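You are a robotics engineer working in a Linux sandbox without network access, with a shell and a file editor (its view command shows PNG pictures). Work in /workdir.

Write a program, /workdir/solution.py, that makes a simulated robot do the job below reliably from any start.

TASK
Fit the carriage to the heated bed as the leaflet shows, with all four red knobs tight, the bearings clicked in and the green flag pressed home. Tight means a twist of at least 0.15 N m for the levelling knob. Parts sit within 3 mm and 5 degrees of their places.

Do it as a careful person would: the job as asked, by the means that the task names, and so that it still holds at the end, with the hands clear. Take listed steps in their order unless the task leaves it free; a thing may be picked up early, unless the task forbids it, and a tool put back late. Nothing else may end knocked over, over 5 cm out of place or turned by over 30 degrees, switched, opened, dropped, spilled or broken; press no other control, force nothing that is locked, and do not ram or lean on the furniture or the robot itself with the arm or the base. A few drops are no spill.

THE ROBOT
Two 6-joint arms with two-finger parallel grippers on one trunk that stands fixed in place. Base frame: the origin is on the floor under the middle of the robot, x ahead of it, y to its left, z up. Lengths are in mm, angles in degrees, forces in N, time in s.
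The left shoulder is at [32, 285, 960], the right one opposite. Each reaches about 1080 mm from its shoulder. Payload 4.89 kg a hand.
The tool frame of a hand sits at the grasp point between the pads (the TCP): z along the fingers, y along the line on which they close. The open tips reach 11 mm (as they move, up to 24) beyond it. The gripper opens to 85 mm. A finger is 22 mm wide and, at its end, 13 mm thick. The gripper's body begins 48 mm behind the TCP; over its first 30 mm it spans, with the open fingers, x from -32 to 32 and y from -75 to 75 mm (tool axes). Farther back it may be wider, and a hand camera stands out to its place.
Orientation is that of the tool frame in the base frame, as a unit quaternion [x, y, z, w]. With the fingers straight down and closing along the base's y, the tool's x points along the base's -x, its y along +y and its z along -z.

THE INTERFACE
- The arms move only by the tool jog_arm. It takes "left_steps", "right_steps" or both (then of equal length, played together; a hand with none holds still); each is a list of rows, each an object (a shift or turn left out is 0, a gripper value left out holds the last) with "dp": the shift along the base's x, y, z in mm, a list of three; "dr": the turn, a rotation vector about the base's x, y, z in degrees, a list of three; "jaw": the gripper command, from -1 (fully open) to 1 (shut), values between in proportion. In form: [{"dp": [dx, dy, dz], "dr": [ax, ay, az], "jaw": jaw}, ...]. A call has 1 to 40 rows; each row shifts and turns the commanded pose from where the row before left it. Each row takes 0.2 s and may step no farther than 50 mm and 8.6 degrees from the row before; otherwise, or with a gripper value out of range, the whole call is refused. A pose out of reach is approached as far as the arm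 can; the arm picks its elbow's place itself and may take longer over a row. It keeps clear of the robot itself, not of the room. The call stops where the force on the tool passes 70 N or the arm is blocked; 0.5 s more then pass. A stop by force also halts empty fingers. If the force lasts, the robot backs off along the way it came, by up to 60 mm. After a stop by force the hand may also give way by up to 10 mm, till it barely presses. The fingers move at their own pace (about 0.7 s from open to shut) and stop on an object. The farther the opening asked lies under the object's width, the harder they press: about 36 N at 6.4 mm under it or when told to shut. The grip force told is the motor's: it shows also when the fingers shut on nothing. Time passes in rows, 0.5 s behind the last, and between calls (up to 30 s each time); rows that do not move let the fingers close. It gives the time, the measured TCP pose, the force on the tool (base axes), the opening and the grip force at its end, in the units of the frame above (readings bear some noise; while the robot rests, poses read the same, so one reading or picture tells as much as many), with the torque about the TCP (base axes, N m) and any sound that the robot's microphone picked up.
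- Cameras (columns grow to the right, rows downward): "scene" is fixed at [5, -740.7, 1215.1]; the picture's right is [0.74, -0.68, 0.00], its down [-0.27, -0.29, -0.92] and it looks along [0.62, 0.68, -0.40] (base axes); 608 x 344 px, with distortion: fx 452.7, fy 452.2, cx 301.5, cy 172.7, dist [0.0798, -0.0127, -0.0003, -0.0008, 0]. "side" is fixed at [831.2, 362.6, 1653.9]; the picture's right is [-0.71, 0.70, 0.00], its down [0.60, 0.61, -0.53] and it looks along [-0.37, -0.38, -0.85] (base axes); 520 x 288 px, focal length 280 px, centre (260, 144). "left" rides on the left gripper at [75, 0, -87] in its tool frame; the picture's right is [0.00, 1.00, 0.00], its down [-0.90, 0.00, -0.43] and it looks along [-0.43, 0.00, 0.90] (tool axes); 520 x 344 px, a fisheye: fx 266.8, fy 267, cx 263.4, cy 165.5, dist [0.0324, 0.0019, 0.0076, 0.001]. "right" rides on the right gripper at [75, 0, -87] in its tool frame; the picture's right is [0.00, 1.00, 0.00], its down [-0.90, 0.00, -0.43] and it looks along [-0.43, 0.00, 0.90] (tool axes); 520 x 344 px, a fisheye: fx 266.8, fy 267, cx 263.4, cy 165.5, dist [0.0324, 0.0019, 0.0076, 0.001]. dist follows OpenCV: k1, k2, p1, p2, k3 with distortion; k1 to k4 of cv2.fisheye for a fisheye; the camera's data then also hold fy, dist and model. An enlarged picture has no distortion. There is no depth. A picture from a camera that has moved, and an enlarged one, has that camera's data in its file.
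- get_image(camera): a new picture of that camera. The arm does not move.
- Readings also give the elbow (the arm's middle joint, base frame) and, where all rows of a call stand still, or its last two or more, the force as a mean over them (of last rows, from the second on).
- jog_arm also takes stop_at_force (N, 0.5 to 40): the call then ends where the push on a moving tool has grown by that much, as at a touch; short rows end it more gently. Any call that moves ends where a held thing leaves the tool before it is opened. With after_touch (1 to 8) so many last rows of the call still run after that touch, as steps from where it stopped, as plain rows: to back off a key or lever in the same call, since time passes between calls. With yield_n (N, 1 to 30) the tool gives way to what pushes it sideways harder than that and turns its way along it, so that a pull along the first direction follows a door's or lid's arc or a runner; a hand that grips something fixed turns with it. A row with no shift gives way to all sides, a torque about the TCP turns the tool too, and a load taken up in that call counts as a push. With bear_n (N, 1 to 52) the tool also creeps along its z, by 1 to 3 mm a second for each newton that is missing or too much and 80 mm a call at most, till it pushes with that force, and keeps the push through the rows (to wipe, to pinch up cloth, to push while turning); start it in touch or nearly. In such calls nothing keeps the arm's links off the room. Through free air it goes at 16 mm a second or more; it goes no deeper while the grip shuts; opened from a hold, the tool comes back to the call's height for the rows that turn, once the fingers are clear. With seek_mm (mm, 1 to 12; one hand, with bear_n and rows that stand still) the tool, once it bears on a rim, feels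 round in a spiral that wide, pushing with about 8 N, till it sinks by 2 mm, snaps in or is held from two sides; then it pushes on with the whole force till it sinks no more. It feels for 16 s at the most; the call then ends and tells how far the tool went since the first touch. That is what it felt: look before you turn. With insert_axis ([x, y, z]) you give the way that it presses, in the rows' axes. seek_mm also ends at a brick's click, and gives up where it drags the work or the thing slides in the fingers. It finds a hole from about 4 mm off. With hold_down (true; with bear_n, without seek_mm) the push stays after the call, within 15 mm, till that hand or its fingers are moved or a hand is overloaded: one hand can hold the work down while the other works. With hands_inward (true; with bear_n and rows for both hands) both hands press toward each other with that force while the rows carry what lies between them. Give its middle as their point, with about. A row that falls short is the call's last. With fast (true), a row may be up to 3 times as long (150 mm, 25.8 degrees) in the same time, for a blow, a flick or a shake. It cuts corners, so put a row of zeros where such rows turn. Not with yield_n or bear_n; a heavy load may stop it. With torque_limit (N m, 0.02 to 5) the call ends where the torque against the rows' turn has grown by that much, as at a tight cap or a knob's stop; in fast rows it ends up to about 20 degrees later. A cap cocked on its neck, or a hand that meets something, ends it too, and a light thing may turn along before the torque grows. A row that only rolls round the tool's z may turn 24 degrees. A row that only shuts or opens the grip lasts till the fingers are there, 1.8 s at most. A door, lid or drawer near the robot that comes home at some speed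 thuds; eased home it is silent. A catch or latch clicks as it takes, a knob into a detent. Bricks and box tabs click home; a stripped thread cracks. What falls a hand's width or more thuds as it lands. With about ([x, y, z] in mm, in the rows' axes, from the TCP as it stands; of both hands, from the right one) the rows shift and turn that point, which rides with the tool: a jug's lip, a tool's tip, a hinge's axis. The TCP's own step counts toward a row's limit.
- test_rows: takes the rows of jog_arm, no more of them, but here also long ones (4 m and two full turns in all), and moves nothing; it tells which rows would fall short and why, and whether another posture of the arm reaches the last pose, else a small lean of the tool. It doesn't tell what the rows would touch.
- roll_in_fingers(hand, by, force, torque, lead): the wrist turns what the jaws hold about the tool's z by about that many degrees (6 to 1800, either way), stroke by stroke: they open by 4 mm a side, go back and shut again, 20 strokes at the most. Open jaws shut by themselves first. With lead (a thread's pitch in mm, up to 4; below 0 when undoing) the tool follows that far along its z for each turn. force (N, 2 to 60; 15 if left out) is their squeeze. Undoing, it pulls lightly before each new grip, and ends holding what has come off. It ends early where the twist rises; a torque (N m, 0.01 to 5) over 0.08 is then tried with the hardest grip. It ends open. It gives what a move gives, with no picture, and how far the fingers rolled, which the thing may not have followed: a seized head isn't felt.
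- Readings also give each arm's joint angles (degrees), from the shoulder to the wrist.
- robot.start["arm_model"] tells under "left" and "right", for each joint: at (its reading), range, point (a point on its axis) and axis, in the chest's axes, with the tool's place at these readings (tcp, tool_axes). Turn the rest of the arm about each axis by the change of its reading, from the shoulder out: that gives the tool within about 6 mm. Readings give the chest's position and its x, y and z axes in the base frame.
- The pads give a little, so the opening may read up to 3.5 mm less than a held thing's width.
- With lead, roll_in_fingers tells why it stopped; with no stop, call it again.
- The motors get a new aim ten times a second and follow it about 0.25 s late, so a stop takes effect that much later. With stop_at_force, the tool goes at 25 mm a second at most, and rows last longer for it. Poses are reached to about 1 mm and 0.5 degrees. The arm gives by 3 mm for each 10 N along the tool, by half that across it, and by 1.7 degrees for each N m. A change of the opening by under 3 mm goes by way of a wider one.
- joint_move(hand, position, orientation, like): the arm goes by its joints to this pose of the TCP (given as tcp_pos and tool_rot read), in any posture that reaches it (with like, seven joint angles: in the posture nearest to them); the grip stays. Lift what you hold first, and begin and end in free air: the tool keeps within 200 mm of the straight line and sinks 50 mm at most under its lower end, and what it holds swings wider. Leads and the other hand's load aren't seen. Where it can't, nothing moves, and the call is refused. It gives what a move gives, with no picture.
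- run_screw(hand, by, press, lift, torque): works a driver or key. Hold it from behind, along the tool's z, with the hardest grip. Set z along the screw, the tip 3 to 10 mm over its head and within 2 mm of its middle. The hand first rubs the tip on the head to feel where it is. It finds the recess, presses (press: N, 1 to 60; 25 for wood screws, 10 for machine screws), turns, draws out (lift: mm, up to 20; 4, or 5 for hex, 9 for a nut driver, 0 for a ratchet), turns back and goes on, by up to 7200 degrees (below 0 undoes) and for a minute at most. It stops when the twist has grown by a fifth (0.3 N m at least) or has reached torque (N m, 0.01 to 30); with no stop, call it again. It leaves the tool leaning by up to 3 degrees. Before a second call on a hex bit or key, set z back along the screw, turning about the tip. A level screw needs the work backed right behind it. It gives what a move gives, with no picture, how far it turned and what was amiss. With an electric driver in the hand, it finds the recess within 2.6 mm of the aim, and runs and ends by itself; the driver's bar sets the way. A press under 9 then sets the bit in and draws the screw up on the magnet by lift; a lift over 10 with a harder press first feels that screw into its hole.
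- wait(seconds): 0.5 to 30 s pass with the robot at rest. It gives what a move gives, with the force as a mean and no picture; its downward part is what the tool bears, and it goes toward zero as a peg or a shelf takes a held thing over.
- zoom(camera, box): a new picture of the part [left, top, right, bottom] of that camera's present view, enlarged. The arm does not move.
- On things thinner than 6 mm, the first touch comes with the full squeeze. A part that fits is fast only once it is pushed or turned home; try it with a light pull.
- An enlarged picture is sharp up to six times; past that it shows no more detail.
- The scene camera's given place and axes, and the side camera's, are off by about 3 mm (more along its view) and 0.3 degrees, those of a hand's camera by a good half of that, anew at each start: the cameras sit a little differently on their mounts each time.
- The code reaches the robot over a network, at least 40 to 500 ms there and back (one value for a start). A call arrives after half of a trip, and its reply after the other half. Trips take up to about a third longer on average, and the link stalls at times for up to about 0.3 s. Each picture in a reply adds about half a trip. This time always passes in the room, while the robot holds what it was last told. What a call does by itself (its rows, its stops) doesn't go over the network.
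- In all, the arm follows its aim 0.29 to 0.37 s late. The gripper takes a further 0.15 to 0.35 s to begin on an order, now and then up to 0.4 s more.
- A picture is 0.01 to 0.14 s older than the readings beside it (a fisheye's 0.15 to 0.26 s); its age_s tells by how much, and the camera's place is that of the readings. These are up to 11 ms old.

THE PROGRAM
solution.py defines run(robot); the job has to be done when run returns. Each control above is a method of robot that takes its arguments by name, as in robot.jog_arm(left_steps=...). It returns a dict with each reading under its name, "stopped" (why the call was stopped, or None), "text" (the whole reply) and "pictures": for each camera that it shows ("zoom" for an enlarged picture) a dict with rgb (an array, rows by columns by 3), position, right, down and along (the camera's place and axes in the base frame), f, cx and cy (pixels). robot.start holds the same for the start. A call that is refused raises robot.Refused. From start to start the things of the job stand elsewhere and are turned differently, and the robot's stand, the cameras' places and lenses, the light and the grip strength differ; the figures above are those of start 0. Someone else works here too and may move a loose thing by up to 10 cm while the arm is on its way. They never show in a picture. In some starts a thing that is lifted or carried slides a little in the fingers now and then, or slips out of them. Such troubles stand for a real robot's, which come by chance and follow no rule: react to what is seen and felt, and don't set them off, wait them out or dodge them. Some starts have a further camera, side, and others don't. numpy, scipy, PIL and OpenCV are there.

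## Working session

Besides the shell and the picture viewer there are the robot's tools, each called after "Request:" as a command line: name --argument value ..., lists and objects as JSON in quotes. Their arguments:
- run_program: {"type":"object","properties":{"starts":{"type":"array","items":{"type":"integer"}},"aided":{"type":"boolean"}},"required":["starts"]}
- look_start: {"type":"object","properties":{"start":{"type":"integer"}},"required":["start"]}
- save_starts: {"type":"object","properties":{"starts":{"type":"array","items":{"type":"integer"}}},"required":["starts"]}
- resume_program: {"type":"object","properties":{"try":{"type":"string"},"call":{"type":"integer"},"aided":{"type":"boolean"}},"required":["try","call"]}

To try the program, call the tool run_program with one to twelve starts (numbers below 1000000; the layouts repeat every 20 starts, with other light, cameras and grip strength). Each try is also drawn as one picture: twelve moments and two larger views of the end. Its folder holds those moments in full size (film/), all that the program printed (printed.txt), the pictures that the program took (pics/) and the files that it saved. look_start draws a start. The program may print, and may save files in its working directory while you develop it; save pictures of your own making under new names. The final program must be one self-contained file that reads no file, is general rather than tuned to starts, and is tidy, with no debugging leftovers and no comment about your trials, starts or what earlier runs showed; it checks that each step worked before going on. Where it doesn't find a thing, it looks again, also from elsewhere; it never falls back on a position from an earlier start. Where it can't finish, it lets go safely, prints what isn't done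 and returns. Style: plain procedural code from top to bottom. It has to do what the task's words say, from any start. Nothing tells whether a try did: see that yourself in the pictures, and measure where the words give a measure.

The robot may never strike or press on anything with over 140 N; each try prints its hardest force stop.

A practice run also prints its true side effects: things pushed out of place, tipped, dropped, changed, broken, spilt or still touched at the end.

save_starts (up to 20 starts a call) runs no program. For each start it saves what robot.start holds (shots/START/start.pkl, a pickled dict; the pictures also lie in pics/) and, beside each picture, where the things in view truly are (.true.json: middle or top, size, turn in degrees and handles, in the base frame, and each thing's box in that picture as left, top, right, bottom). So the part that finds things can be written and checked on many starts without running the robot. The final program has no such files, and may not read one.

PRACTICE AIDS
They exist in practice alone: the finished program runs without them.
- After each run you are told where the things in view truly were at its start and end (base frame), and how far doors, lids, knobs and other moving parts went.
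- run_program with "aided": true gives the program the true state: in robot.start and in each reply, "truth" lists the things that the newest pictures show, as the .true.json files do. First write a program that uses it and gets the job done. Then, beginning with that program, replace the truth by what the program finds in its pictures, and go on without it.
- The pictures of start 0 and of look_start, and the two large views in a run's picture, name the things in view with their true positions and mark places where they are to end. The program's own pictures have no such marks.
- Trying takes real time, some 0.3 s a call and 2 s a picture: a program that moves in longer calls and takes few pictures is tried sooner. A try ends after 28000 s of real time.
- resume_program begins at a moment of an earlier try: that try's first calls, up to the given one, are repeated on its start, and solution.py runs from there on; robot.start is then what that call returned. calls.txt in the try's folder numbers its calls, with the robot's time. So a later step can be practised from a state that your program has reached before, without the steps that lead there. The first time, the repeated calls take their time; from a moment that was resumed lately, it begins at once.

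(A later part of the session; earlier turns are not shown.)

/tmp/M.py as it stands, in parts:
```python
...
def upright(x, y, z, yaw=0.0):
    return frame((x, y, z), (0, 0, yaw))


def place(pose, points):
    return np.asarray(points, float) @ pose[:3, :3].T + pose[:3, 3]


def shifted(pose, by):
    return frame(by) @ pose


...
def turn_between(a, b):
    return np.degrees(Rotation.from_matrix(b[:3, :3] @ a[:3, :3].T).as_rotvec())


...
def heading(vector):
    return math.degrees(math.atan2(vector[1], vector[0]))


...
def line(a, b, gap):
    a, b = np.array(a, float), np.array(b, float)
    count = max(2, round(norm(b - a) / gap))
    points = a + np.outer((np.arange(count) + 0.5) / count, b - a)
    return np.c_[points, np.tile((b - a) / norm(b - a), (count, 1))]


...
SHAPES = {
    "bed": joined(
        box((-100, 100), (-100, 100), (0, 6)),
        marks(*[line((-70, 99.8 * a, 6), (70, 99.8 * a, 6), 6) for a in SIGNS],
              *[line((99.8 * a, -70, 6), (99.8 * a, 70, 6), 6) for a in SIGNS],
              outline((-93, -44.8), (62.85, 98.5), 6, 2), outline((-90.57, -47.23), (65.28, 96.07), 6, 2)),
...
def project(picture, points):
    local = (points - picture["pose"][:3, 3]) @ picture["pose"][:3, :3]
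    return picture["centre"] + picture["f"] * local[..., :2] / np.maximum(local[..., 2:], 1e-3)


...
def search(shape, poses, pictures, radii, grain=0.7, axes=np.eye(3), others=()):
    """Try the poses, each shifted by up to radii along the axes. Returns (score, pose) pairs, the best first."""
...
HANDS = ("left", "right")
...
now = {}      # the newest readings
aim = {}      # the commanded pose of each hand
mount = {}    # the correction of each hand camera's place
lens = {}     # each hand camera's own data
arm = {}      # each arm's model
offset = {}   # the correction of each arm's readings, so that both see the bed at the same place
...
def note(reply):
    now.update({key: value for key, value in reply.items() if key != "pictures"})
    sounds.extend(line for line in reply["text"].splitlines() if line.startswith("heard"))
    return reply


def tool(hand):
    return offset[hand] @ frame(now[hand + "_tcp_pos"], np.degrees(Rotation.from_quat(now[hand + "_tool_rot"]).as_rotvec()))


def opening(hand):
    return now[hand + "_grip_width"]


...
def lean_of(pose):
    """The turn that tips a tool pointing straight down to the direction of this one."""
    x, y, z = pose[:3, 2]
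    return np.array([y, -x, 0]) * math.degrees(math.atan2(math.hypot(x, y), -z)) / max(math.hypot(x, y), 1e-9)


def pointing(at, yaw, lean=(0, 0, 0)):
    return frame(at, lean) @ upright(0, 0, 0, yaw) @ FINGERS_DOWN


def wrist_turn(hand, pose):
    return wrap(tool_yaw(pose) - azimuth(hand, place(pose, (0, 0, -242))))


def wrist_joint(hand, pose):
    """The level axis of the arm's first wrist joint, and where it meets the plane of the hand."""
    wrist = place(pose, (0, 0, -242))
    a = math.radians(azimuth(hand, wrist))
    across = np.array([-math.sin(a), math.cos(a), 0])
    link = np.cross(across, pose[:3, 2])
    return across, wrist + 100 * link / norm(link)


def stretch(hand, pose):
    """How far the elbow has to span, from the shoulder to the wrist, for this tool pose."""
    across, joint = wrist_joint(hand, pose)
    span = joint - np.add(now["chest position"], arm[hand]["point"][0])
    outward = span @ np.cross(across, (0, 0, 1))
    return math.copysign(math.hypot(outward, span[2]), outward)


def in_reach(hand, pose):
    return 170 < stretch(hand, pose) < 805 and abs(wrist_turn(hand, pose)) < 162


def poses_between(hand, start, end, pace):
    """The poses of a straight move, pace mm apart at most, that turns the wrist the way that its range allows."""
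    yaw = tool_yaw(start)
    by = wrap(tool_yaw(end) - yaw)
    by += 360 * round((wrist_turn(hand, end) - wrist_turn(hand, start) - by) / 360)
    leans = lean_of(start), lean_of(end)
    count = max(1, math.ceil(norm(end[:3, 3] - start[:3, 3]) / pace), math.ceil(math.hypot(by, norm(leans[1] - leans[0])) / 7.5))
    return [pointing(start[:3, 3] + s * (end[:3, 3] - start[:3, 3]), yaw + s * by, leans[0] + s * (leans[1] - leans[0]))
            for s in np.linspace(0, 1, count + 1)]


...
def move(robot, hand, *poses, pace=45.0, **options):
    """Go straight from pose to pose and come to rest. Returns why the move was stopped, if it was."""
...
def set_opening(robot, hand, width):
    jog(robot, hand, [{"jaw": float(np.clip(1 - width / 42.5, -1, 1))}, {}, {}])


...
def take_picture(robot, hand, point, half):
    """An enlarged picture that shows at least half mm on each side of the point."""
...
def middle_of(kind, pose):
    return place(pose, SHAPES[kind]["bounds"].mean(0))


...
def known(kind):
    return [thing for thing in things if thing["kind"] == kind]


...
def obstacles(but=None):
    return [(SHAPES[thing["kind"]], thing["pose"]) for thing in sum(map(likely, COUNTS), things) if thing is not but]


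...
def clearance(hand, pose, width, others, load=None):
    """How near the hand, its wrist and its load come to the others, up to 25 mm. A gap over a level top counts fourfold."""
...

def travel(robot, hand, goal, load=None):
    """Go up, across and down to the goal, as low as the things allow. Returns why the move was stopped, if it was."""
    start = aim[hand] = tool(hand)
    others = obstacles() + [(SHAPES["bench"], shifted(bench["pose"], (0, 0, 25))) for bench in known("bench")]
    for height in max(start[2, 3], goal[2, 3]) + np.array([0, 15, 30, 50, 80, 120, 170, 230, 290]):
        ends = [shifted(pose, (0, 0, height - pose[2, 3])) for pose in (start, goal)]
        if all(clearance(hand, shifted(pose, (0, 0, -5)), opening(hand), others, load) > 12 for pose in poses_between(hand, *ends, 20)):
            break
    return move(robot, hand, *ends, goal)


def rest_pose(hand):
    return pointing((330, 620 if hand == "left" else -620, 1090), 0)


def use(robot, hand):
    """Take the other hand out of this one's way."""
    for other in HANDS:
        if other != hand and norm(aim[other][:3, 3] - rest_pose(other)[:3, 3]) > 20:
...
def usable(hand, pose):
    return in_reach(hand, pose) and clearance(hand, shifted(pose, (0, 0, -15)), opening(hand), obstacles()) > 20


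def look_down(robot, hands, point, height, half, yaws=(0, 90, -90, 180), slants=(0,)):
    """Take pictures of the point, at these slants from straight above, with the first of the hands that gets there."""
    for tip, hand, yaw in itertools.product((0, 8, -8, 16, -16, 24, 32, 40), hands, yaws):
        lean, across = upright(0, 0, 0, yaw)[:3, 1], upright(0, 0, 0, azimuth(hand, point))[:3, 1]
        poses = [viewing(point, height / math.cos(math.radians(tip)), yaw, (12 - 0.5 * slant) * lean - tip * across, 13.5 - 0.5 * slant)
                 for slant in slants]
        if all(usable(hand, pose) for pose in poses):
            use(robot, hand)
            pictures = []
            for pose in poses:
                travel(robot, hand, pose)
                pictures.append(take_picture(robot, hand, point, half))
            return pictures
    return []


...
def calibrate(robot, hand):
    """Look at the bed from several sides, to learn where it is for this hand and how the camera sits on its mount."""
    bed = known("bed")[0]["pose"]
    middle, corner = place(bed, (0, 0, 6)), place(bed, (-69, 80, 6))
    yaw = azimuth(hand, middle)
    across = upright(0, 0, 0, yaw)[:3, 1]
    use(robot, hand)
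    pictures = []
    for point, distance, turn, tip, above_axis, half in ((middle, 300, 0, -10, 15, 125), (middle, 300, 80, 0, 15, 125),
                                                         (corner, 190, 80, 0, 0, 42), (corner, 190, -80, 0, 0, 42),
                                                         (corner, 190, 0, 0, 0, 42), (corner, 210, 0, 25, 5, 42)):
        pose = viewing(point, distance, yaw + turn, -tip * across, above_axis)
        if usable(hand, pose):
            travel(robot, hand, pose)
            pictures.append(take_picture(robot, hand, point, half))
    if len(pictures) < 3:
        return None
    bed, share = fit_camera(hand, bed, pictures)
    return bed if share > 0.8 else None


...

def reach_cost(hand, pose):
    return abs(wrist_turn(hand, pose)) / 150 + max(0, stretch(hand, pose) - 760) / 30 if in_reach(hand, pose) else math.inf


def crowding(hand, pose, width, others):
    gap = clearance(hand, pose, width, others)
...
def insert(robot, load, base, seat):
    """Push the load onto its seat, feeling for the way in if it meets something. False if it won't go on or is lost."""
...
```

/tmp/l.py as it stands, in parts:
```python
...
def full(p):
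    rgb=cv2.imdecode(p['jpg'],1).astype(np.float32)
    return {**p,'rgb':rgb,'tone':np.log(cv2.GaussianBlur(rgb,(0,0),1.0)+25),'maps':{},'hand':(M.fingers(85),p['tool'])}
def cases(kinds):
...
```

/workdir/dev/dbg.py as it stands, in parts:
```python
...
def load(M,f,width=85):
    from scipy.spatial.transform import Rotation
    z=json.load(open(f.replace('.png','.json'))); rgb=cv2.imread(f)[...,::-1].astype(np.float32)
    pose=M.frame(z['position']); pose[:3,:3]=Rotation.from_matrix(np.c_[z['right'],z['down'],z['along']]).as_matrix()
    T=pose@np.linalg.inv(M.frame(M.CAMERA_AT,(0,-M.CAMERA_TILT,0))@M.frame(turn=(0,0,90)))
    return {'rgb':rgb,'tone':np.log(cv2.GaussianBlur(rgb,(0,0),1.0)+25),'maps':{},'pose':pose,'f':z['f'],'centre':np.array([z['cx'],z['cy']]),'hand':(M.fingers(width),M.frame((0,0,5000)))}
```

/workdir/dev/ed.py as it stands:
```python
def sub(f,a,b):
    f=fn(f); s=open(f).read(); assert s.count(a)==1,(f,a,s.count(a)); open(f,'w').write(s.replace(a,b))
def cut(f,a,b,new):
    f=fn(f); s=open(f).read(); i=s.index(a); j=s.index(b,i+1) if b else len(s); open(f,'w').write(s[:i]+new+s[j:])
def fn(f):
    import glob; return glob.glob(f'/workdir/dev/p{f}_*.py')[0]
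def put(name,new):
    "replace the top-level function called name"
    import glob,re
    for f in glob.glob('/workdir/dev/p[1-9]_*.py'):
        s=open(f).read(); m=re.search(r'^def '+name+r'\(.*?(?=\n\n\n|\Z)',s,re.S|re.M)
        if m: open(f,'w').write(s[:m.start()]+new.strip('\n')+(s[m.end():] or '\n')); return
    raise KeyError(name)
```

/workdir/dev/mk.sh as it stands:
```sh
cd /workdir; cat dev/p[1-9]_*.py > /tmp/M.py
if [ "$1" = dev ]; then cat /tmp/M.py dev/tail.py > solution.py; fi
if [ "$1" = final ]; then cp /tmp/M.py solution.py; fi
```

View /workdir/runs/017_start63/film.png

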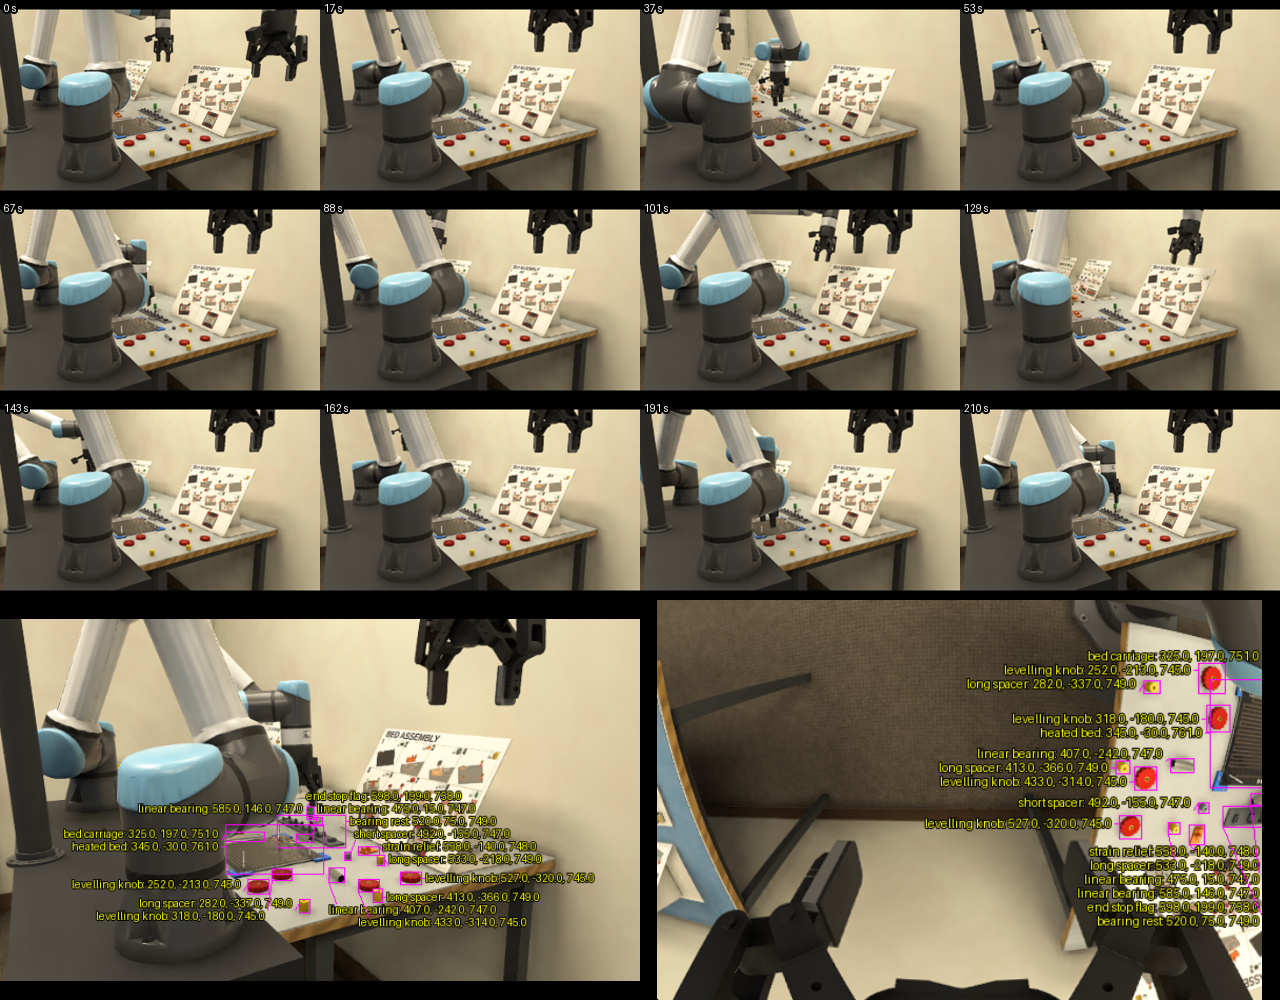

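```bash
cd /workdir; python3 - <<'EOF'
import json,glob,numpy as np
seen={}
for d in sorted(glob.glob('shots/*'),key=lambda s:int(s.split('/')[1])):
    n=int(d.split('/')[1])%20
    for f in glob.glob(d+'/**/*.true.json',recursive=True):
        j=json.load(open(f)); j=j if isinstance(j,list) else j.get('things',j)
        for t in j:
            c=t.get('centre')
            if c and any(w in t['name'] for w in('spacer','knob','linear','flag','relief','carriage')): seen[n,t['name'],tuple(c)]=1
for (n,name,c) in sorted(seen):
    r=np.hypot(c[0]-60,c[1]+420); l=np.hypot(c[0]-60,c[1]-420)
    if min(r,l)<290 or c[0]<250 or min(r,l)>790: print(n,name,c,round(r),round(l))
EOF
cat > dev/m_reach.py <<'EOF'


def run(robot):
    note(robot.start)
    for hand in HANDS:
        offset[hand], mount[hand] = np.eye(4), np.eye(4)
        aim[hand], lens[hand], arm[hand] = tool(hand), robot.start["pictures"][hand], robot.start["arm_model"][hand]
    for hand in HANDS: move(robot,hand,rest_pose(hand))
    def test(hand,*poses):
        rows=[];a=aim[hand]
        for p in poses:
            path=poses_between(hand,a,p,4000); path=path[::6]+path[-1:]
            rows+=[{"dp": (b[:3, 3] - a[:3, 3]).tolist(), "dr": turn_between(a, b).tolist()} for a, b in zip(path, path[1:])]; a=p
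        return robot.test_rows(**{hand+'_steps':rows})
    for hand,xy,z,yaw,lean in (('right',(224,-371),765,0,0),('right',(224,-371),765,90,0),('right',(224,-371),765,0,15),('right',(224,-371),765,0,-15),('right',(213,-224),765,0,0),('right',(150,-224),830,0,0),('right',(213,-224),765,90,0),
        ('left',(224,-371),765,0,0),('left',(213,-224),765,0,0),('left',(213,-224),830,-90,0),('left',(250,-214),1000,0,0),('left',(200,0),765,0,0),('left',(120,0),765,0,0),('right',(946,277),765,0,0),('right',(400,-200),765,0,0)):
        r=test(hand,pointing((420,0 if hand=='left' else -250,900),0),pointing((*xy,900),yaw,(0,lean,0)),pointing((*xy,z),yaw,(0,lean,0)))
        print(hand,xy,z,yaw,lean,round(stretch(hand,pointing((*xy,z),yaw,(0,lean,0)))),{k:v for k,v in r.items() if k!='pictures'})
EOF
cat /tmp/M.py dev/m_reach.py > solution.py
```

```text
2 long spacer (275.0, -231.0, 749.0) 286 686
3 levelling knob (252.0, -213.0, 745.0) 282 661
3 long spacer (282.0, -337.0, 749.0) 237 789
4 levelling knob (253.0, -232.0, 745.0) 269 680
4 levelling knob (324.0, -336.0, 745.0) 277 801
4 long spacer (224.0, -370.0, 749.0) 171 807
4 long spacer (232.0, -329.0, 749.0) 195 768
5 levelling knob (291.0, -308.0, 745.0) 257 764
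5 short spacer (213.0, -224.0, 747.0) 249 662
6 linear bearing (946.0, 277.0, 747.0) 1127 897
8 linear bearing (801.0, 123.0, 747.0) 919 798
8 linear bearing (944.0, 125.0, 747.0) 1038 932
15 short spacer (251.0, -261.0, 747.0) 249 707
16 levelling knob (292.0, -297.0, 745.0) 263 754
19 levelling knob (288.0, -347.0, 745.0) 239 800
```

Request:
run_program --starts '[64]' --aided true

```text
start 64: the program ran to its end; ended at 8 s after 17 calls; force stops 0; side effects: none; picture: runs/018_start64/film.png
truly, at the start (base frame, mm): strain relief middle [506.0, -115.0, 748.0], turned 11.0 degrees; short spacer middle [427.0, -254.0, 747.0], turned 150.0 degrees; long spacer middle [232.0, -329.0, 749.0], turned 45.0 degrees; long spacer middle [439.0, -180.0, 749.0], turned -148.0 degrees; long spacer middle [224.0, -371.0, 749.0], turned 69.0 degrees; bed carriage middle [351.0, 228.0, 751.0], turned 20.0 degrees; linear bearing middle [656.0, 208.0, 747.0], turned 142.0 degrees; linear bearing middle [472.0, 70.0, 747.0], turned 86.0 degrees; linear bearing middle [456.0, -21.0, 747.0], turned -80.0 degrees; levelling knob middle [253.0, -232.0, 745.0], turned -1.0 degrees; levelling knob middle [503.0, -183.0, 745.0], turned -107.0 degrees; levelling knob middle [342.0, -253.0, 745.0], turned -74.0 degrees; levelling knob middle [324.0, -336.0, 745.0], turned 44.0 degrees; end stop flag middle [550.0, -251.0, 758.0], turned 67.0 degrees; bearing rest middle [534.0, 87.0, 749.0], turned -89.0 degrees; bed leaflet middle [711.0, -137.0, 873.0], turned -101.0 degrees
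truly, at the end (base frame, mm): strain relief middle [506.0, -115.0, 748.0], turned 11.0 degrees; short spacer middle [427.0, -254.0, 747.0], turned 150.0 degrees; long spacer middle [232.0, -329.0, 749.0], turned 45.0 degrees; long spacer middle [439.0, -180.0, 749.0], turned -148.0 degrees; long spacer middle [224.0, -371.0, 749.0], turned 69.0 degrees; bed carriage middle [351.0, 228.0, 751.0], turned 20.0 degrees; linear bearing middle [656.0, 208.0, 747.0], turned 142.0 degrees; linear bearing middle [472.0, 70.0, 747.0], turned 86.0 degrees; linear bearing middle [456.0, -21.0, 747.0], turned -80.0 degrees; levelling knob middle [253.0, -232.0, 745.0], turned -1.0 degrees; levelling knob middle [503.0, -183.0, 745.0], turned -107.0 degrees; levelling knob middle [342.0, -253.0, 745.0], turned -74.0 degrees; levelling knob middle [324.0, -336.0, 745.0], turned 44.0 degrees; end stop flag middle [550.0, -251.0, 758.0], turned 67.0 degrees; bridge pillar middle [438.0, 630.0, 764.0], turned 90.0 degrees; bridge pillar middle [438.0, 590.0, 764.0], turned 90.0 degrees
0], 'size': [16.0, 16.0, 38.0], 'yaw': 90.0, 'tilt': 0, 'foot_top_z': [745.0, 783.0]}]}
right (400, -200) 765 0 0 286 {'stopped': None, 'text': 'every row is in reach', 'every row is in reach': '', 'truth': [{'name': 'strain relief', 'centre': [506.0, -115.0, 748.0], 'size': [42.0, 26.0, 16.0], 'yaw': 11.0, 'tilt': 0, 'foot_top_z': [740.0, 756.0]}, {'name': 'short spacer', 'centre': [427.0, -254.0, 747.0], 'size': [16.0, 16.0, 14.0], 'yaw': 150.0, 'tilt': 0, 'foot_top_z': [740.0, 754.0]}, {'name': 'long spacer', 'centre': [232.0, -329.0, 749.0], 'size': [16.0, 16.0, 18.0], 'yaw': 45.0, 'tilt': 0, 'foot_top_z': [740.0, 758.0]}, {'name': 'long spacer', 'centre': [439.0, -180.0, 749.0], 'size': [16.0, 16.0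, 18.0], 'yaw': -148.0, 'tilt': 0, 'foot_top_z': [740.0, 758.0]}, {'name': 'long spacer', 'centre': [224.0, -371.0, 749.0], 'size': [16.0, 16.0, 18.0], 'yaw': 69.0, 'tilt': 0, 'foot_top_z': [740.0, 758.0]}, {'name': 'bed carriage', 'centre': [351.0, 228.0, 751.0], 'size': [180.0, 178.0, 22.0], 'yaw': 20.0, 'tilt': 0, 'foot_top_z': [740.0, 762.0]}, {'name': 'linear bearing', 'centre': [656.0, 208.0, 747.0], 'size': [45.0, 15.0, 15.0], 'yaw': 142.0, 'tilt': 0, 'foot_top_z': [740.0, 755.0]}, {'name': 'linear bearing', 'centre': [472.0, 70.0, 747.0], 'size': [45.0, 15.0, 15.0], 'yaw': 86.0, 'tilt': 0, 'foot_top_z': [740.0, 755.0]}, {'name': 'linear bearing', 'centre': [456.0, -21.0, 747.0], 'size': [45.0, 15.0, 15.0], 'yaw': -80.0, 'tilt': 82, 'foot_top_z': [739.0, 756.0]}, {'name': 'levelling knob', 'centre': [253.0, -232.0, 745.0], 'size': [40.0, 40.0, 11.0], 'yaw': -1.0, 'tilt': 0, 'foot_top_z': [740.0, 751.0]}, {'name': 'levelling knob', 'centre': [503.0, -183.0, 745.0], 'size': [40.0, 40.0, 11.0], 'yaw': -107.0, 'tilt': 0, 'foot_top_z': [740.0, 751.0]}, {'name': 'levelling knob', 'centre': [342.0, -253.0, 745.0], 'size': [40.0, 40.0, 11.0], 'yaw': -74.0, 'tilt': 0, 'foot_top_z': [740.0, 751.0]}, {'name': 'levelling knob', 'centre': [324.0, -336.0, 745.0], 'size': [40.0, 40.0, 11.0], 'yaw': 44.0, 'tilt': 0, 'foot_top_z': [740.0, 751.0]}, {'name': 'end stop flag', 'centre': [550.0, -251.0, 758.0], 'size': [10.0, 18.0, 36.0], 'yaw': 67.0, 'tilt': 0, 'foot_top_z': [740.0, 776.0]}, {'name': 'bridge pillar', 'centre': [438.0, 630.0, 764.0], 'size': [16.0, 16.0, 38.0], 'yaw': 90.0, 'tilt': 0, 'foot_top_z': [745.0, 783.0]}, {'name': 'bridge pillar', 'centre': [438.0, 590.0, 764.0], 'size': [16.0, 16.0, 38.0], 'yaw': 90.0, 'tilt': 0, 'foot_top_z': [745.0, 783.0]}]}
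```

```bash
cd /workdir; sed "s/, 'truth'.*//" runs/018_start64/printed.txt | cut -c1-560
```

```text
right (224, -371) 765 0 0 48 {'stopped': None, 'text': "right hand would fall short: row 2, 3 (row 2: the arm would meet the robot's body; short by 44.0 mm and 0.0 degrees; no clear posture reaches the last pose from here; it does with the tool turned by [-15.0, 0.0, 0.0] degrees about the base axes)", 'right hand would fall short': "row 2, 3 (row 2: the arm would meet the robot's body; short by 44.0 mm and 0.0 degrees; no clear posture reaches the last pose from here; it does with the tool turned by [-15.0, 0.0, 0.0] degrees about the base axes)"
right (224, -371) 765 90 0 48 {'stopped': None, 'text': "right hand would fall short: row 3, 4, 5 (row 3: the arm would meet the robot's body; short by 48.0 mm and 19.0 degrees; no clear posture reaches the last pose from here; it does with the tool turned by [-11.0, 11.0, 0.0] degrees about the base axes)", 'right hand would fall short': "row 3, 4, 5 (row 3: the arm would meet the robot's body; short by 48.0 mm and 19.0 degrees; no clear posture reaches the last pose from here; it does with the tool turned by [-11.0, 11.0, 0.0] degrees about the base ax
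right (224, -371) 765 0 15 112 {'stopped': None, 'text': "right hand would fall short: row 3 (row 3: the arm would meet the robot's body; short by 118.0 mm and 0.0 degrees; another posture of the arm reaches the last pose)", 'right hand would fall short': "row 3 (row 3: the arm would meet the robot's body; short by 118.0 mm and 0.0 degrees; another posture of the arm reaches the last pose)"
right (224, -371) 765 0 -15 -103 {'stopped': None, 'text': "right hand would fall short: row 2, 3 (row 2: the arm would meet the robot's body; short by 75.0 mm and 5.0 degrees; no clear posture reaches the last pose from here; it does with the tool turned by [0.0, 30.0, 0.0] degrees about the base axes)", 'right hand would fall short': "row 2, 3 (row 2: the arm would meet the robot's body; short by 75.0 mm and 5.0 degrees; no clear posture reaches the last pose from here; it does with the tool turned by [0.0, 30.0, 0.0] degrees about the base axes)"
right (213, -224) 765 0 0 119 {'stopped': None, 'text': "right hand would fall short: row 3 (row 3: the arm would meet the robot's body; short by 68.0 mm and 0.0 degrees; no clear posture reaches the last pose from here; it does with the tool turned by [-15.0, 0.0, 0.0] degrees about the base axes)", 'right hand would fall short': "row 3 (row 3: the arm would meet the robot's body; short by 68.0 mm and 0.0 degrees; no clear posture reaches the last pose from here; it does with the tool turned by [-15.0, 0.0, 0.0] degrees about the base axes)"
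right (150, -224) 830 0 0 132 {'stopped': None, 'text': "right hand would fall short: row 3 (row 3: the arm would meet the robot's body; short by 43.0 mm and 0.0 degrees; no clear posture reaches the last pose from here; it does with the tool turned by [-15.0, 0.0, 0.0] degrees about the base axes)", 'right hand would fall short': "row 3 (row 3: the arm would meet the robot's body; short by 43.0 mm and 0.0 degrees; no clear posture reaches the last pose from here; it does with the tool turned by [-15.0, 0.0, 0.0] degrees about the base axes)"
right (213, -224) 765 90 0 119 {'stopped': None, 'text': "right hand would fall short: row 5 (row 5: the arm would meet the robot's body; short by 72.0 mm and 0.0 degrees; no clear posture reaches the last pose from here)", 'right hand would fall short': "row 5 (row 5: the arm would meet the robot's body; short by 72.0 mm and 0.0 degrees; no clear posture reaches the last pose from here)"
left (224, -371) 765 0 0 698 {'stopped': None, 'text': 'left hand would fall short: row 2, 3 (row 2: the arm would meet the other arm; short by 152.0 mm and 0.0 degrees; no clear posture reaches the last pose from here)', 'left hand would fall short': 'row 2, 3 (row 2: the arm would meet the other arm; short by 152.0 mm and 0.0 degrees; no clear posture reaches the last pose from here)'
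left (213, -224) 765 0 0 550 {'stopped': None, 'text': 'left hand would fall short: row 2, 3 (row 2: the arm would meet the other arm; short by 27.0 mm and 0.0 degrees; no clear posture reaches the last pose from here; it does with the tool turned by [-15.0, 0.0, 0.0] degrees about the base axes)', 'left hand would fall short': 'row 2, 3 (row 2: the arm would meet the other arm; short by 27.0 mm and 0.0 degrees; no clear posture reaches the last pose from here; it does with the tool turned by [-15.0, 0.0, 0.0] degrees about the base axes)'
left (213, -224) 830 -90 0 560 {'stopped': None, 'text': 'left hand would fall short: row 3, 4, 5 (row 3: the arm would meet the other arm; short by 26.0 mm and 8.0 degrees; no clear posture reaches the last pose from here; it does with the tool turned by [0.0, 15.0, 0.0] degrees about the base axes)', 'left hand would fall short': 'row 3, 4, 5 (row 3: the arm would meet the other arm; short by 26.0 mm and 8.0 degrees; no clear posture reaches the last pose from here; it does with the tool turned by [0.0, 15.0, 0.0] degrees about the base axes)'
left (250, -214) 1000 0 0 616 {'stopped': None, 'text': 'left hand would fall short: row 3 (row 3: the arm would meet the other arm; short by 4.0 mm and 0.0 degrees; no clear posture reaches the last pose from here; it does with the tool turned by [-15.0, 0.0, 0.0] degrees about the base axes)', 'left hand would fall short': 'row 3 (row 3: the arm would meet the other arm; short by 4.0 mm and 0.0 degrees; no clear posture reaches the last pose from here; it does with the tool turned by [-15.0, 0.0, 0.0] degrees about the base axes)'
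left (200, 0) 765 0 0 325 {'stopped': None, 'text': 'every row is in reach', 'every row is in reach': ''
left (120, 0) 765 0 0 306 {'stopped': None, 'text': "left hand would fall short: row 3 (row 3: the arm would meet the robot's body; short by 45.0 mm and 0.0 degrees; no clear posture reaches the last pose from here)", 'left hand would fall short': "row 3 (row 3: the arm would meet the robot's body; short by 45.0 mm and 0.0 degrees; no clear posture reaches the last pose from here)"
right (946, 277) 765 0 0 1021 {'stopped': None, 'text': 'right hand would fall short: row 2, 3 (row 2: joint 3 at its end (1 is at the shoulder); short by 223.0 mm and 0.0 degrees; no clear posture reaches the last pose from here)', 'right hand would fall short': 'row 2, 3 (row 2: joint 3 at its end (1 is at the shoulder); short by 223.0 mm and 0.0 degrees; no clear posture reaches the last pose from here)'
right (400, -200) 765 0 0 286 {'stopped': None, 'text': 'every row is in reach', 'every row is in reach': ''
```

```bash
cd /workdir; cat > dev/m_reach.py <<'EOF'


import pickle
def run(robot):
    note(robot.start)
    for hand in HANDS:
        offset[hand], mount[hand] = np.eye(4), np.eye(4)
        aim[hand], lens[hand], arm[hand] = tool(hand), robot.start["pictures"][hand], robot.start["arm_model"][hand]
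    for hand in HANDS: move(robot,hand,rest_pose(hand))
    def test(hand,*poses):
        rows=[];a=aim[hand]
        for p in poses:
            path=poses_between(hand,a,p,4000); path=path[:-1:6]+path[-1:]
            rows+=[{"dp": (b[:3, 3] - a[:3, 3]).tolist(), "dr": turn_between(a, b).tolist()} for a, b in zip(path, path[1:])]; a=p
        return len(rows),robot.test_rows(**{hand+'_steps':rows})['text']
    rng=np.random.default_rng(1); out=[]
    for width in (85,35):
        for hand in HANDS: set_opening(robot,hand,width)
        for i in range(900):
            hand='right' if i%3 else 'left'
            at=np.array([rng.uniform(130,400),rng.uniform(-450,-80) if hand=='right' else rng.uniform(-420,330),rng.choice([765,800,830,900,1000])])
            a=rng.uniform(0,2*np.pi); l=rng.uniform(0,45)*(rng.random()<0.8); lean=(l*np.cos(a),l*np.sin(a),0); yaw=rng.uniform(-180,180)
            T=pointing(at,yaw,lean)
            try:
                via=pointing((500,-200 if hand=='right' else 0,at[2]),yaw,lean)
                if abs(wrist_turn(hand,T))>160 or abs(wrist_turn(hand,via))>160 or abs(wrist_turn(hand,T)-wrist_turn(hand,via))>120 or stretch(hand,T)<60: continue
                out.append((hand,T,width,*test(hand,via,T)))
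            except robot.Refused as e: print(e)
    pickle.dump({'out':out,'arm':arm,'now':{k:v for k,v in now.items() if k!='truth'}},open('reach.pkl','wb'))
    print(len(out))
EOF
cat /tmp/M.py dev/m_reach.py > solution.py
```

```text
(no output)
```

Request:
run_program --starts '[64]' --aided true

```text
start 64: the program ran to its end; ended at 159 s after 1352 calls; force stops 0; side effects: none; picture: runs/019_start64/film.png
truly, at the start (base frame, mm): strain relief middle [506.0, -115.0, 748.0], turned 11.0 degrees; short spacer middle [427.0, -254.0, 747.0], turned 150.0 degrees; long spacer middle [232.0, -329.0, 749.0], turned 45.0 degrees; long spacer middle [439.0, -180.0, 749.0], turned -148.0 degrees; long spacer middle [224.0, -371.0, 749.0], turned 69.0 degrees; bed carriage middle [351.0, 228.0, 751.0], turned 20.0 degrees; linear bearing middle [656.0, 208.0, 747.0], turned 142.0 degrees; linear bearing middle [472.0, 70.0, 747.0], turned 86.0 degrees; linear bearing middle [456.0, -21.0, 747.0], turned -80.0 degrees; levelling knob middle [253.0, -232.0, 745.0], turned -1.0 degrees; levelling knob middle [503.0, -183.0, 745.0], turned -107.0 degrees; levelling knob middle [342.0, -253.0, 745.0], turned -74.0 degrees; levelling knob middle [324.0, -336.0, 745.0], turned 44.0 degrees; end stop flag middle [550.0, -251.0, 758.0], turned 67.0 degrees; bearing rest middle [534.0, 87.0, 749.0], turned -89.0 degrees; bed leaflet middle [711.0, -137.0, 873.0], turned -101.0 degrees
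truly, at the end (base frame, mm): strain relief middle [506.0, -115.0, 748.0], turned 11.0 degrees; short spacer middle [427.0, -254.0, 747.0], turned 150.0 degrees; long spacer middle [232.0, -329.0, 749.0], turned 45.0 degrees; long spacer middle [439.0, -180.0, 749.0], turned -148.0 degrees; long spacer middle [224.0, -371.0, 749.0], turned 69.0 degrees; bed carriage middle [351.0, 228.0, 751.0], turned 20.0 degrees; linear bearing middle [656.0, 208.0, 747.0], turned 142.0 degrees; linear bearing middle [472.0, 70.0, 747.0], turned 86.0 degrees; linear bearing middle [456.0, -21.0, 747.0], turned -80.0 degrees; levelling knob middle [253.0, -232.0, 745.0], turned -1.0 degrees; levelling knob middle [503.0, -183.0, 745.0], turned -107.0 degrees; levelling knob middle [342.0, -253.0, 745.0], turned -74.0 degrees; levelling knob middle [324.0, -336.0, 745.0], turned 44.0 degrees; end stop flag middle [550.0, -251.0, 758.0], turned 67.0 degrees; bridge pillar middle [438.0, 630.0, 764.0], turned 90.0 degrees; bridge pillar middle [438.0, 590.0, 764.0], turned 90.0 degrees
1346
```

```bash
cd /workdir; cat > /tmp/r.py <<'EOF'
import sys,pickle,re,numpy as np,collections
sys.path[:0]=['/tmp']
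import M
d=pickle.load(open('/workdir/runs/019_start64/reach.pkl','rb')); M.arm.update(d['arm']); M.now.update(d['now'])
D=[]
for hand,T,w,n,text in d['out']:
    m=re.search(r'row ([\d, ]+) \(row \d+: (.*?); short by ([\d.]+) mm and ([\d.]+)',text)
    rows=[int(x) for x in m.group(1).split(',')] if m else []
    D.append(dict(hand=hand,T=T,w=w,ok=not m,why=m and m.group(2),first=rows and rows[0],n=n,last=n in rows,short=m and float(m.group(3))))
if __name__=='__main__':
    print(collections.Counter((x['hand'],x['why'],x['last'],bool(x['first']) and x['first']>=x['n']-1) for x in D))
    import cv2
    im=np.full((800,1500,3),255,np.uint8)
    for x in D:
        c=(0,160,0) if x['ok'] else (0,0,255) if 'body' in x['why'] else (255,0,0) if 'other' in x['why'] else (0,0,0)
        across,j=M.wrist_joint(x['hand'],x['T']); span=j-np.add(M.now['chest position'],M.arm[x['hand']]['point'][0])
        if x['hand']=='right': cv2.circle(im,(int(100+1.5*(span@np.cross(across,(0,0,1)))),int(650-1.5*span[2])),3,c,-1)
        else: cv2.circle(im,(int(1150-0.7*j[1]),int(700-1.2*j[0])),3,c,-1)
    for k in range(0,500,100): cv2.line(im,(100+int(1.5*k),0),(100+int(1.5*k),800),(200,200,200)); cv2.line(im,(0,650-int(1.5*k)),(800,650-int(1.5*k)),(200,200,200))
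    for k in range(-400,500,100): cv2.line(im,(1150+int(.7*k),0),(1150+int(.7*k),800),(200,200,200));cv2.line(im,(850,700-int(1.2*k)),(1500,700-int(1.2*k)),(200,200,200))
    cv2.imwrite('/tmp/a.png',im)
    print({k:v for k,v in M.now.items() if 'elbow' in k or 'joint' in k})
EOF
python3 /tmp/r.py
```

```text
Counter({('right', None, False, False): 611, ('left', None, False, False): 326, ('right', "the arm would meet the robot's body", True, True): 239, ('left', 'the arm would meet the other arm', True, True): 100, ('left', "the arm would meet the robot's body", True, True): 61, ('left', 'joint 3 at its end (1 is at the shoulder)', True, True): 9})
{'left_joint angles': [-59.8, -25.5, 0.0, 117.4, 91.9, 90.0, -59.8], 'left_elbow': [-30.9, 258.2, 1342.7], 'right_joint angles': [-59.9, -25.7, 0.0, 117.1, 91.4, 90.0, -59.9], 'right_elbow': [-29.4, -256.3, 1344.2], "left joints allow a turn about the tool's z of": [110.0, -230.0], "right joints allow a turn about the tool's z of": [230.0, -110.0]}
```

View /tmp/a.png

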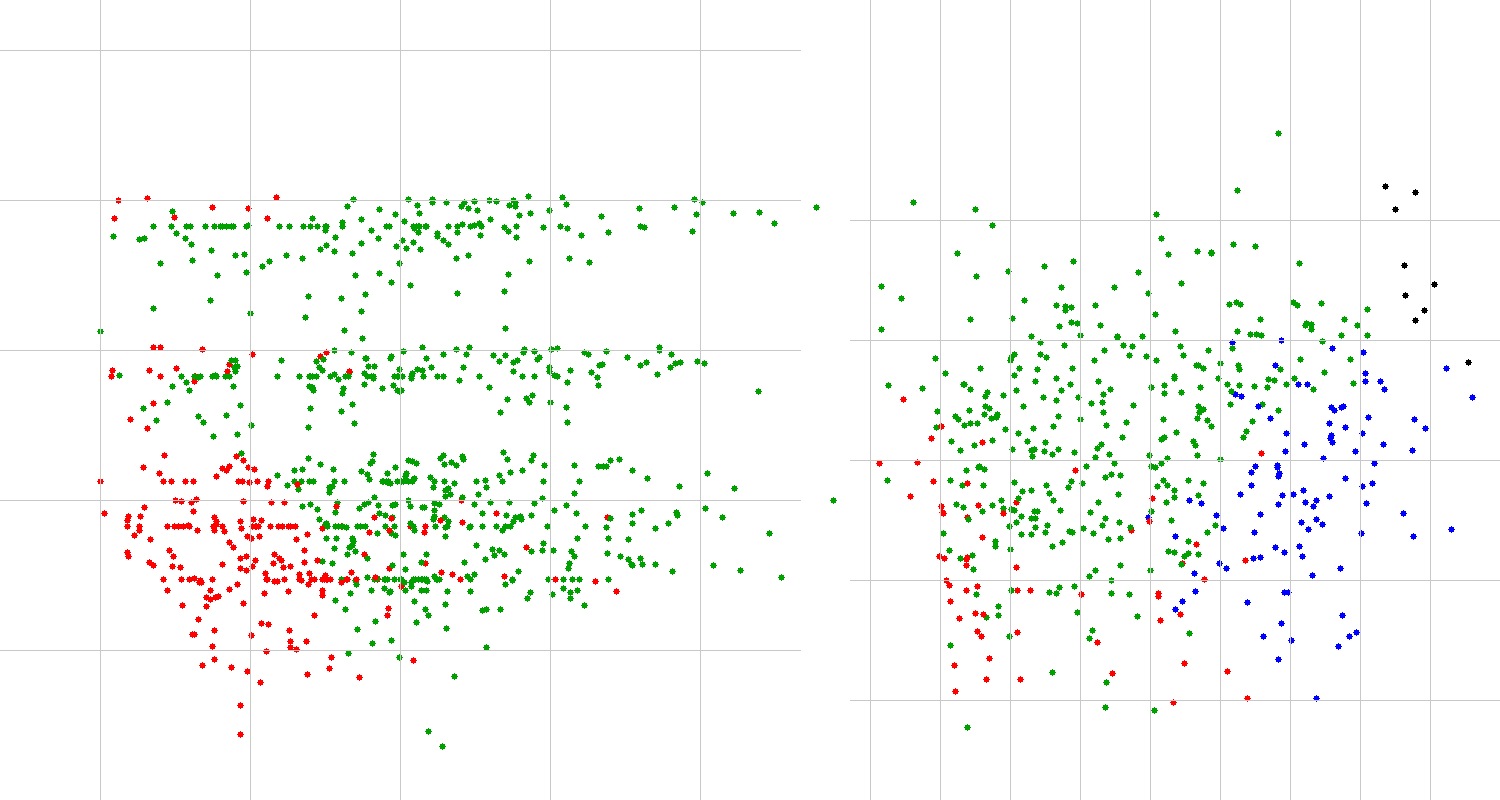

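```bash
cd /workdir; cat > /tmp/r2.py <<'EOF'
import sys; sys.path[:0]=['/tmp']
from r import *
from scipy.optimize import minimize
D=[x for x in D if x['ok'] or 'joint' not in x['why']]
def seg(P,a,b):
    s=np.clip((P-a)@(b-a)/((b-a)@(b-a)),0,1); return np.linalg.norm(P-a-s[:,None]*(b-a),axis=1)
def links(hand,T):
    across,joint=M.wrist_joint(hand,T); inward=across*(1 if hand=='right' else -1)
    foot=np.add(M.now['chest position'],M.arm[hand]['point'][0]); return foot,inward,joint
F=[]
for x in D:
    h=x['hand']; o='left' if h=='right' else 'right'; T=x['T']
    foot,inward,joint=links(h,T)
    P=np.vstack([joint-127*inward,joint,M.place(T,[(0,0,-242),(0,0,-170),(0,45,-70),(0,-45,-70),(75,0,-100),(0,0,-10)])])
    f2,in2,j2=links(o,M.rest_pose(o)); sh2=f2+138*in2
    el2=np.array(M.now[o+'_elbow'])
    F.append([P[:,0],P[:,2],seg(P,foot,foot-(0,0,200)),seg(P,foot,foot+138*inward),seg(P,f2,f2-(0,0,200)),seg(P,f2,sh2),seg(P,sh2,el2)])
F=np.array(F); ok=np.array([x['ok'] for x in D])
def gap(p):
    r=p[[0,1,2,3,4,4,5,6]]
    plat=np.maximum(F[:,0]-p[7],F[:,1]-p[8])
    g=np.stack([plat,F[:,2]-p[9],F[:,3]-p[10],F[:,4]-p[9],F[:,5]-p[10]-p[12],F[:,6]-p[11]],1)-r
    return g
def loss(p):
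    g=gap(p).min((1,2)); return np.where(ok,np.clip(3-g,0,25),2*np.clip(3+g,0,40)).sum()+0.002*((p-p0)**2).sum()
p0=np.array([65,65,65,50,35,40,25,150,800,80,80,70,0.]); p=p0
for k in range(4): p=minimize(loss,p,method='Powell').x
print(p.round()); G=gap(p); g=G.min((1,2))
print('false ok',np.sort(g[~ok&(g>0)]).round(),'false bad',np.sort(g[ok&(g<0)]).round())
print(collections.Counter(tuple(np.unravel_index(a.argmin(),a.shape)) for a in G[~ok&(g<0)]))
for x,a in zip(D,g):
    if not x['ok'] and a>12: T=x['T']; print(x['hand'],T[:3,3].round(),M.lean_of(T).round(),round(M.wrist_turn(x['hand'],T)),round(M.stretch(x['hand'],T)),x['w'],x['why'][-10:],x['short'],round(a))
EOF
python3 /tmp/r2.py
```

```text
[ 81.  55.  62.  50.  43.  28.  42. 152. 795.  81.  76.  93.  -0.]
false ok [ 1.  2.  3.  4.  4.  6. 13. 16. 17. 18. 19.] false bad [-24. -24. -19. -18. -17. -17. -10.  -8.  -8.  -8.  -7.  -5.  -4.  -3.
  -3.  -3.  -3.  -3.  -2.  -2.  -2.  -2.  -1.  -1.  -1.  -0.]
Counter({(np.int64(1), np.int64(0)): 189, (np.int64(0), np.int64(7)): 53, (np.int64(5), np.int64(2)): 32, (np.int64(5), np.int64(5)): 22, (np.int64(2), np.int64(4)): 11, (np.int64(5), np.int64(1)): 11, (np.int64(5), np.int64(3)): 9, (np.int64(2), np.int64(6)): 8, (np.int64(2), np.int64(5)): 8, (np.int64(5), np.int64(6)): 8, (np.int64(0), np.int64(4)): 8, (np.int64(5), np.int64(7)): 7, (np.int64(5), np.int64(4)): 7, (np.int64(2), np.int64(7)): 7, (np.int64(0), np.int64(5)): 3, (np.int64(4), np.int64(2)): 2, (np.int64(0), np.int64(6)): 2, (np.int64(5), np.int64(0)): 1, (np.int64(1), np.int64(7)): 1})
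left [ 181. -126. 1000.] [ 0. -0.  0.] 109 525 85  other arm 34.0 17
right [ 290. -357. 1000.] [41.  4.  0.] -13 317 85 bot's body 8.0 16
left [ 254. -210. 1000.] [-17. -10.   0.] -31 523 85  other arm 8.0 18
left [ 242. -141. 1000.] [ -3. -34.   0.] -15 486 35  other arm 54.0 19
left [ 134.  -57. 1000.] [19. -5.  0.] 129 537 35  other arm 113.0 13
```

```bash
cd /workdir; sed -i "s/el2=np.array(M.now\[o+'_elbow'\])/el2=np.array(M.now[o+'_elbow'])+131*in2/" /tmp/r2.py; python3 /tmp/r2.py; python3 - <<'EOF'
import pickle,glob,numpy as np
for f in sorted(glob.glob('/workdir/shots/*/start.pkl'))[:40:3]:
    s=pickle.load(open(f,'rb')); print(s['chest position'],s['chest axes'][0],s['arm_model']['right']['point'][0])
EOF
```

```text
[ 82.  54.  49.  45.  42.  26.  41. 154. 796.  80.  78.  78.   9.]
false ok [ 1.  1.  2.  2.  3.  4.  4.  5.  6.  8. 16.] false bad [-24. -16. -15. -10.  -9.  -9.  -8.  -8.  -6.  -4.  -4.  -3.  -3.  -3.
  -2.  -2.  -2.  -2.  -1.  -0.]
Counter({(np.int64(1), np.int64(0)): 190, (np.int64(0), np.int64(7)): 55, (np.int64(5), np.int64(2)): 24, (np.int64(5), np.int64(1)): 13, (np.int64(2), np.int64(4)): 11, (np.int64(4), np.int64(3)): 11, (np.int64(4), np.int64(5)): 10, (np.int64(5), np.int64(5)): 8, (np.int64(2), np.int64(5)): 8, (np.int64(0), np.int64(4)): 8, (np.int64(2), np.int64(6)): 7, (np.int64(2), np.int64(7)): 7, (np.int64(4), np.int64(4)): 5, (np.int64(5), np.int64(3)): 4, (np.int64(4), np.int64(1)): 4, (np.int64(4), np.int64(7)): 3, (np.int64(0), np.int64(5)): 3, (np.int64(4), np.int64(6)): 3, (np.int64(4), np.int64(2)): 3, (np.int64(5), np.int64(4)): 3, (np.int64(5), np.int64(0)): 3, (np.int64(5), np.int64(6)): 2, (np.int64(0), np.int64(6)): 2, (np.int64(5), np.int64(7)): 1, (np.int64(1), np.int64(7)): 1})
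right [ 290. -357. 1000.] [41.  4.  0.] -13 317 85 bot's body 8.0 16
[0.0, -0.1, 960.1] [1.0, 0.0004, 0.0] [60.0, -420.0, 0.0]
[-0.0, -0.0, 959.9] [1.0, 0.0, 0.0] [60.0, -420.0, 0.0]
[0.1, 0.1, 960.0] [1.0, 0.0004, 0.0] [60.0, -420.0, 0.0]
[0.1, 0.1, 960.0] [1.0, 0.0004, 0.0] [60.0, -420.0, 0.0]
[-0.1, -0.1, 960.0] [1.0, 0.0, 0.0] [60.0, -420.0, 0.0]
[-0.1, 0.1, 960.1] [1.0, 0.0004, 0.0] [60.0, -420.0, 0.0]
[-0.0, -0.1, 959.9] [1.0, -0.0002, 0.0] [60.0, -420.0, 0.0]
```

```bash
cd /workdir; PYTHONPATH=dev python3 - <<'EOF'
from ed import *
put('azimuth','''
def shoulder(hand):
    return np.add(now["chest position"], arm[hand]["point"][0])


def azimuth(hand, point):
    """The heading of the arm's plane when its wrist stands over the point."""
    reach = (point - shoulder(hand))[:2]
    aside = math.degrees(math.asin(min(1, 134 / norm(reach))))
    return heading(reach) + (aside if hand == "left" else -aside)
''')
cut(3,'def wrist_joint','def poses_between','''def wrist_joints(hand, pose):
    """The level direction in which the arm points, and the middles of its first two wrist joints."""
    wrist = place(pose, (0, 0, -242))
    outward, across = upright(0, 0, 0, azimuth(hand, wrist))[:3, :2].T
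    link = np.cross(across, pose[:3, 2])
    second = wrist + 100 * link / norm(link)
    return outward, np.array([second + (127 if hand == "left" else -127) * across, second])


def stretch(hand, pose):
    """How far the elbow has to span, from the shoulder to the wrist, for this tool pose."""
    outward, joints = wrist_joints(hand, pose)
    span = joints[0] - shoulder(hand)
    return math.copysign(math.hypot(span @ outward, span[2]), span @ outward)


def body_gap(hand, pose):
    """How near the hand and its wrist come to the robot's platform, to their own shoulder and to the parked arm."""
    joints, own, side = wrist_joints(hand, pose)[1], shoulder(hand), 1 if hand == "left" else -1
    points = np.vstack([joints, place(pose, [(0, 0, -242), (0, 0, -170), (0, 45, -70), (0, -45, -70), (75, 0, -100), (0, 0, -10)])])
    other = own * (1, -1, 1)
    parked = other + (120, 69 * side, 0)
    gaps = [np.maximum(points[:, 0] - 154, points[:, 2] - 796)]
    for start, link, radius in ((own, np.array([0, 0, -200]), 80), (own, 1.09 * (joints[1] - joints[0]), 78),
                                (other, parked - other, 87), (parked, np.array([-94, 161 * side, 384]), 78)):
        along = np.clip((points - start) @ link / (link @ link), 0, 1)
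        gaps.append(norm(points - start - np.outer(along, link), axis=1) - radius)
    return (np.min(gaps, 0) - (82, 54, 49, 45, 42, 42, 26, 41)).min()


def reach_left(hand, pose):
    """How far the pose is from the limits of the arm; below 0 beyond them."""
    span = stretch(hand, pose)
    return min(810 - span, span - 120, 164 - abs(wrist_turn(hand, pose)), body_gap(hand, pose) - 8)


''')
sub(5,'''    across, joint = wrist_joint(hand, pose)
    points = [place(pose, balls[:, :3]), joint, joint + (134 if hand == "left" else -134) * across]
''','''    points = [place(pose, balls[:, :3]), wrist_joints(hand, pose)[1]]
''')
put('travel','''
def travel(robot, hand, goal, load=None):
    """Go up, across and down to the goal, as low as the things allow. Returns why the move was stopped, if it was."""
    start = aim[hand] = tool(hand)
    others = obstacles() + [(SHAPES["bench"], shifted(bench["pose"], (0, 0, 25))) for bench in known("bench")]
    best = (math.inf, [])
    for rise, detour in itertools.product((0, 15, 30, 50, 80, 120, 170, 230, 290, 360), (0, 150)):
        way = [shifted(pose, (0, 0, max(0, min(start[2, 3], goal[2, 3]) + rise - pose[2, 3]))) for pose in (start, goal)]
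        if detour:
            path = poses_between(hand, *way, 20)
            way.insert(1, shifted(path[len(path) // 2], (detour * np.sign(550 - path[len(path) // 2][0, 3]), 0, 0)))
        poses = [pose for a, b in zip(way, way[1:]) for pose in poses_between(hand, a, b, 20)]
        tight = sum(max(0, 12 - clearance(hand, shifted(pose, (0, 0, -5)), opening(hand), others, load)) for pose in poses)
        best = min(best, (tight + 0.1 * sum(max(0, -5 - reach_left(hand, pose)) for pose in poses), way), key=first)
        if best[0] == 0:
            break
    return move(robot, hand, *best[1], goal)
''')
sub(5,'return in_reach(hand, pose) and clearance','return reach_left(hand, pose) > 0 and clearance')
sub(5,'''            pictures = []
            for pose in poses:
                travel(robot, hand, pose)
                pictures.append(take_picture(robot, hand, point, half))
            return pictures
''','''            pictures = [take_picture(robot, hand, point, half) for pose in poses if not travel(robot, hand, pose)]
            if len(pictures) == len(poses):
                return pictures
''')
sub(5,'''        if usable(hand, pose):
            travel(robot, hand, pose)
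''','''        if usable(hand, pose) and not travel(robot, hand, pose):
''')
put('reach_cost','''
def reach_cost(hand, pose):
    left = min(reach_left(hand, shifted(pose, (0, 0, rise))) for rise in (0, 50))
    return abs(wrist_turn(hand, pose)) / 150 + max(0, 40 - left) / 25 if left > 0 else math.inf
''')
EOF
sh dev/mk.sh; python3 - <<'EOF'
import sys; sys.path[:0]=['/tmp']
import pickle,re,numpy as np,M
from r import D
g=np.array([M.reach_left(x['hand'],x['T']) for x in D]); ok=np.array([x['ok'] for x in D])
print((g>0).sum(),ok.sum(),np.sort(g[~ok&(g>0)]).round())
EOF
python3 - <<'EOF'
import sys; sys.path[:0]=['/tmp']
from l import *
ims=[]
for name,part,pics,t in cases(['bearing']):
    if name in('62:7','61:7','65:8','68:9','66:7','67:9'):
        for p in pics:
            c=M.project(p,M.middle_of('bearing',part['pose'])).astype(int); im=p['rgb'][max(0,c[1]-190):c[1]+190,max(0,c[0]-130):c[0]+130,::-1]
            z=np.zeros((380,260,3),np.uint8); z[:im.shape[0],:im.shape[1]]=im; ims.append(z)
print(p['rgb'].shape)
cv2.imwrite('/tmp/a.png',np.vstack([np.hstack(ims[:6]),np.hstack(ims[6:12])]))
EOF
```

```text
860 937 [7.]
(520, 520, 3)
```

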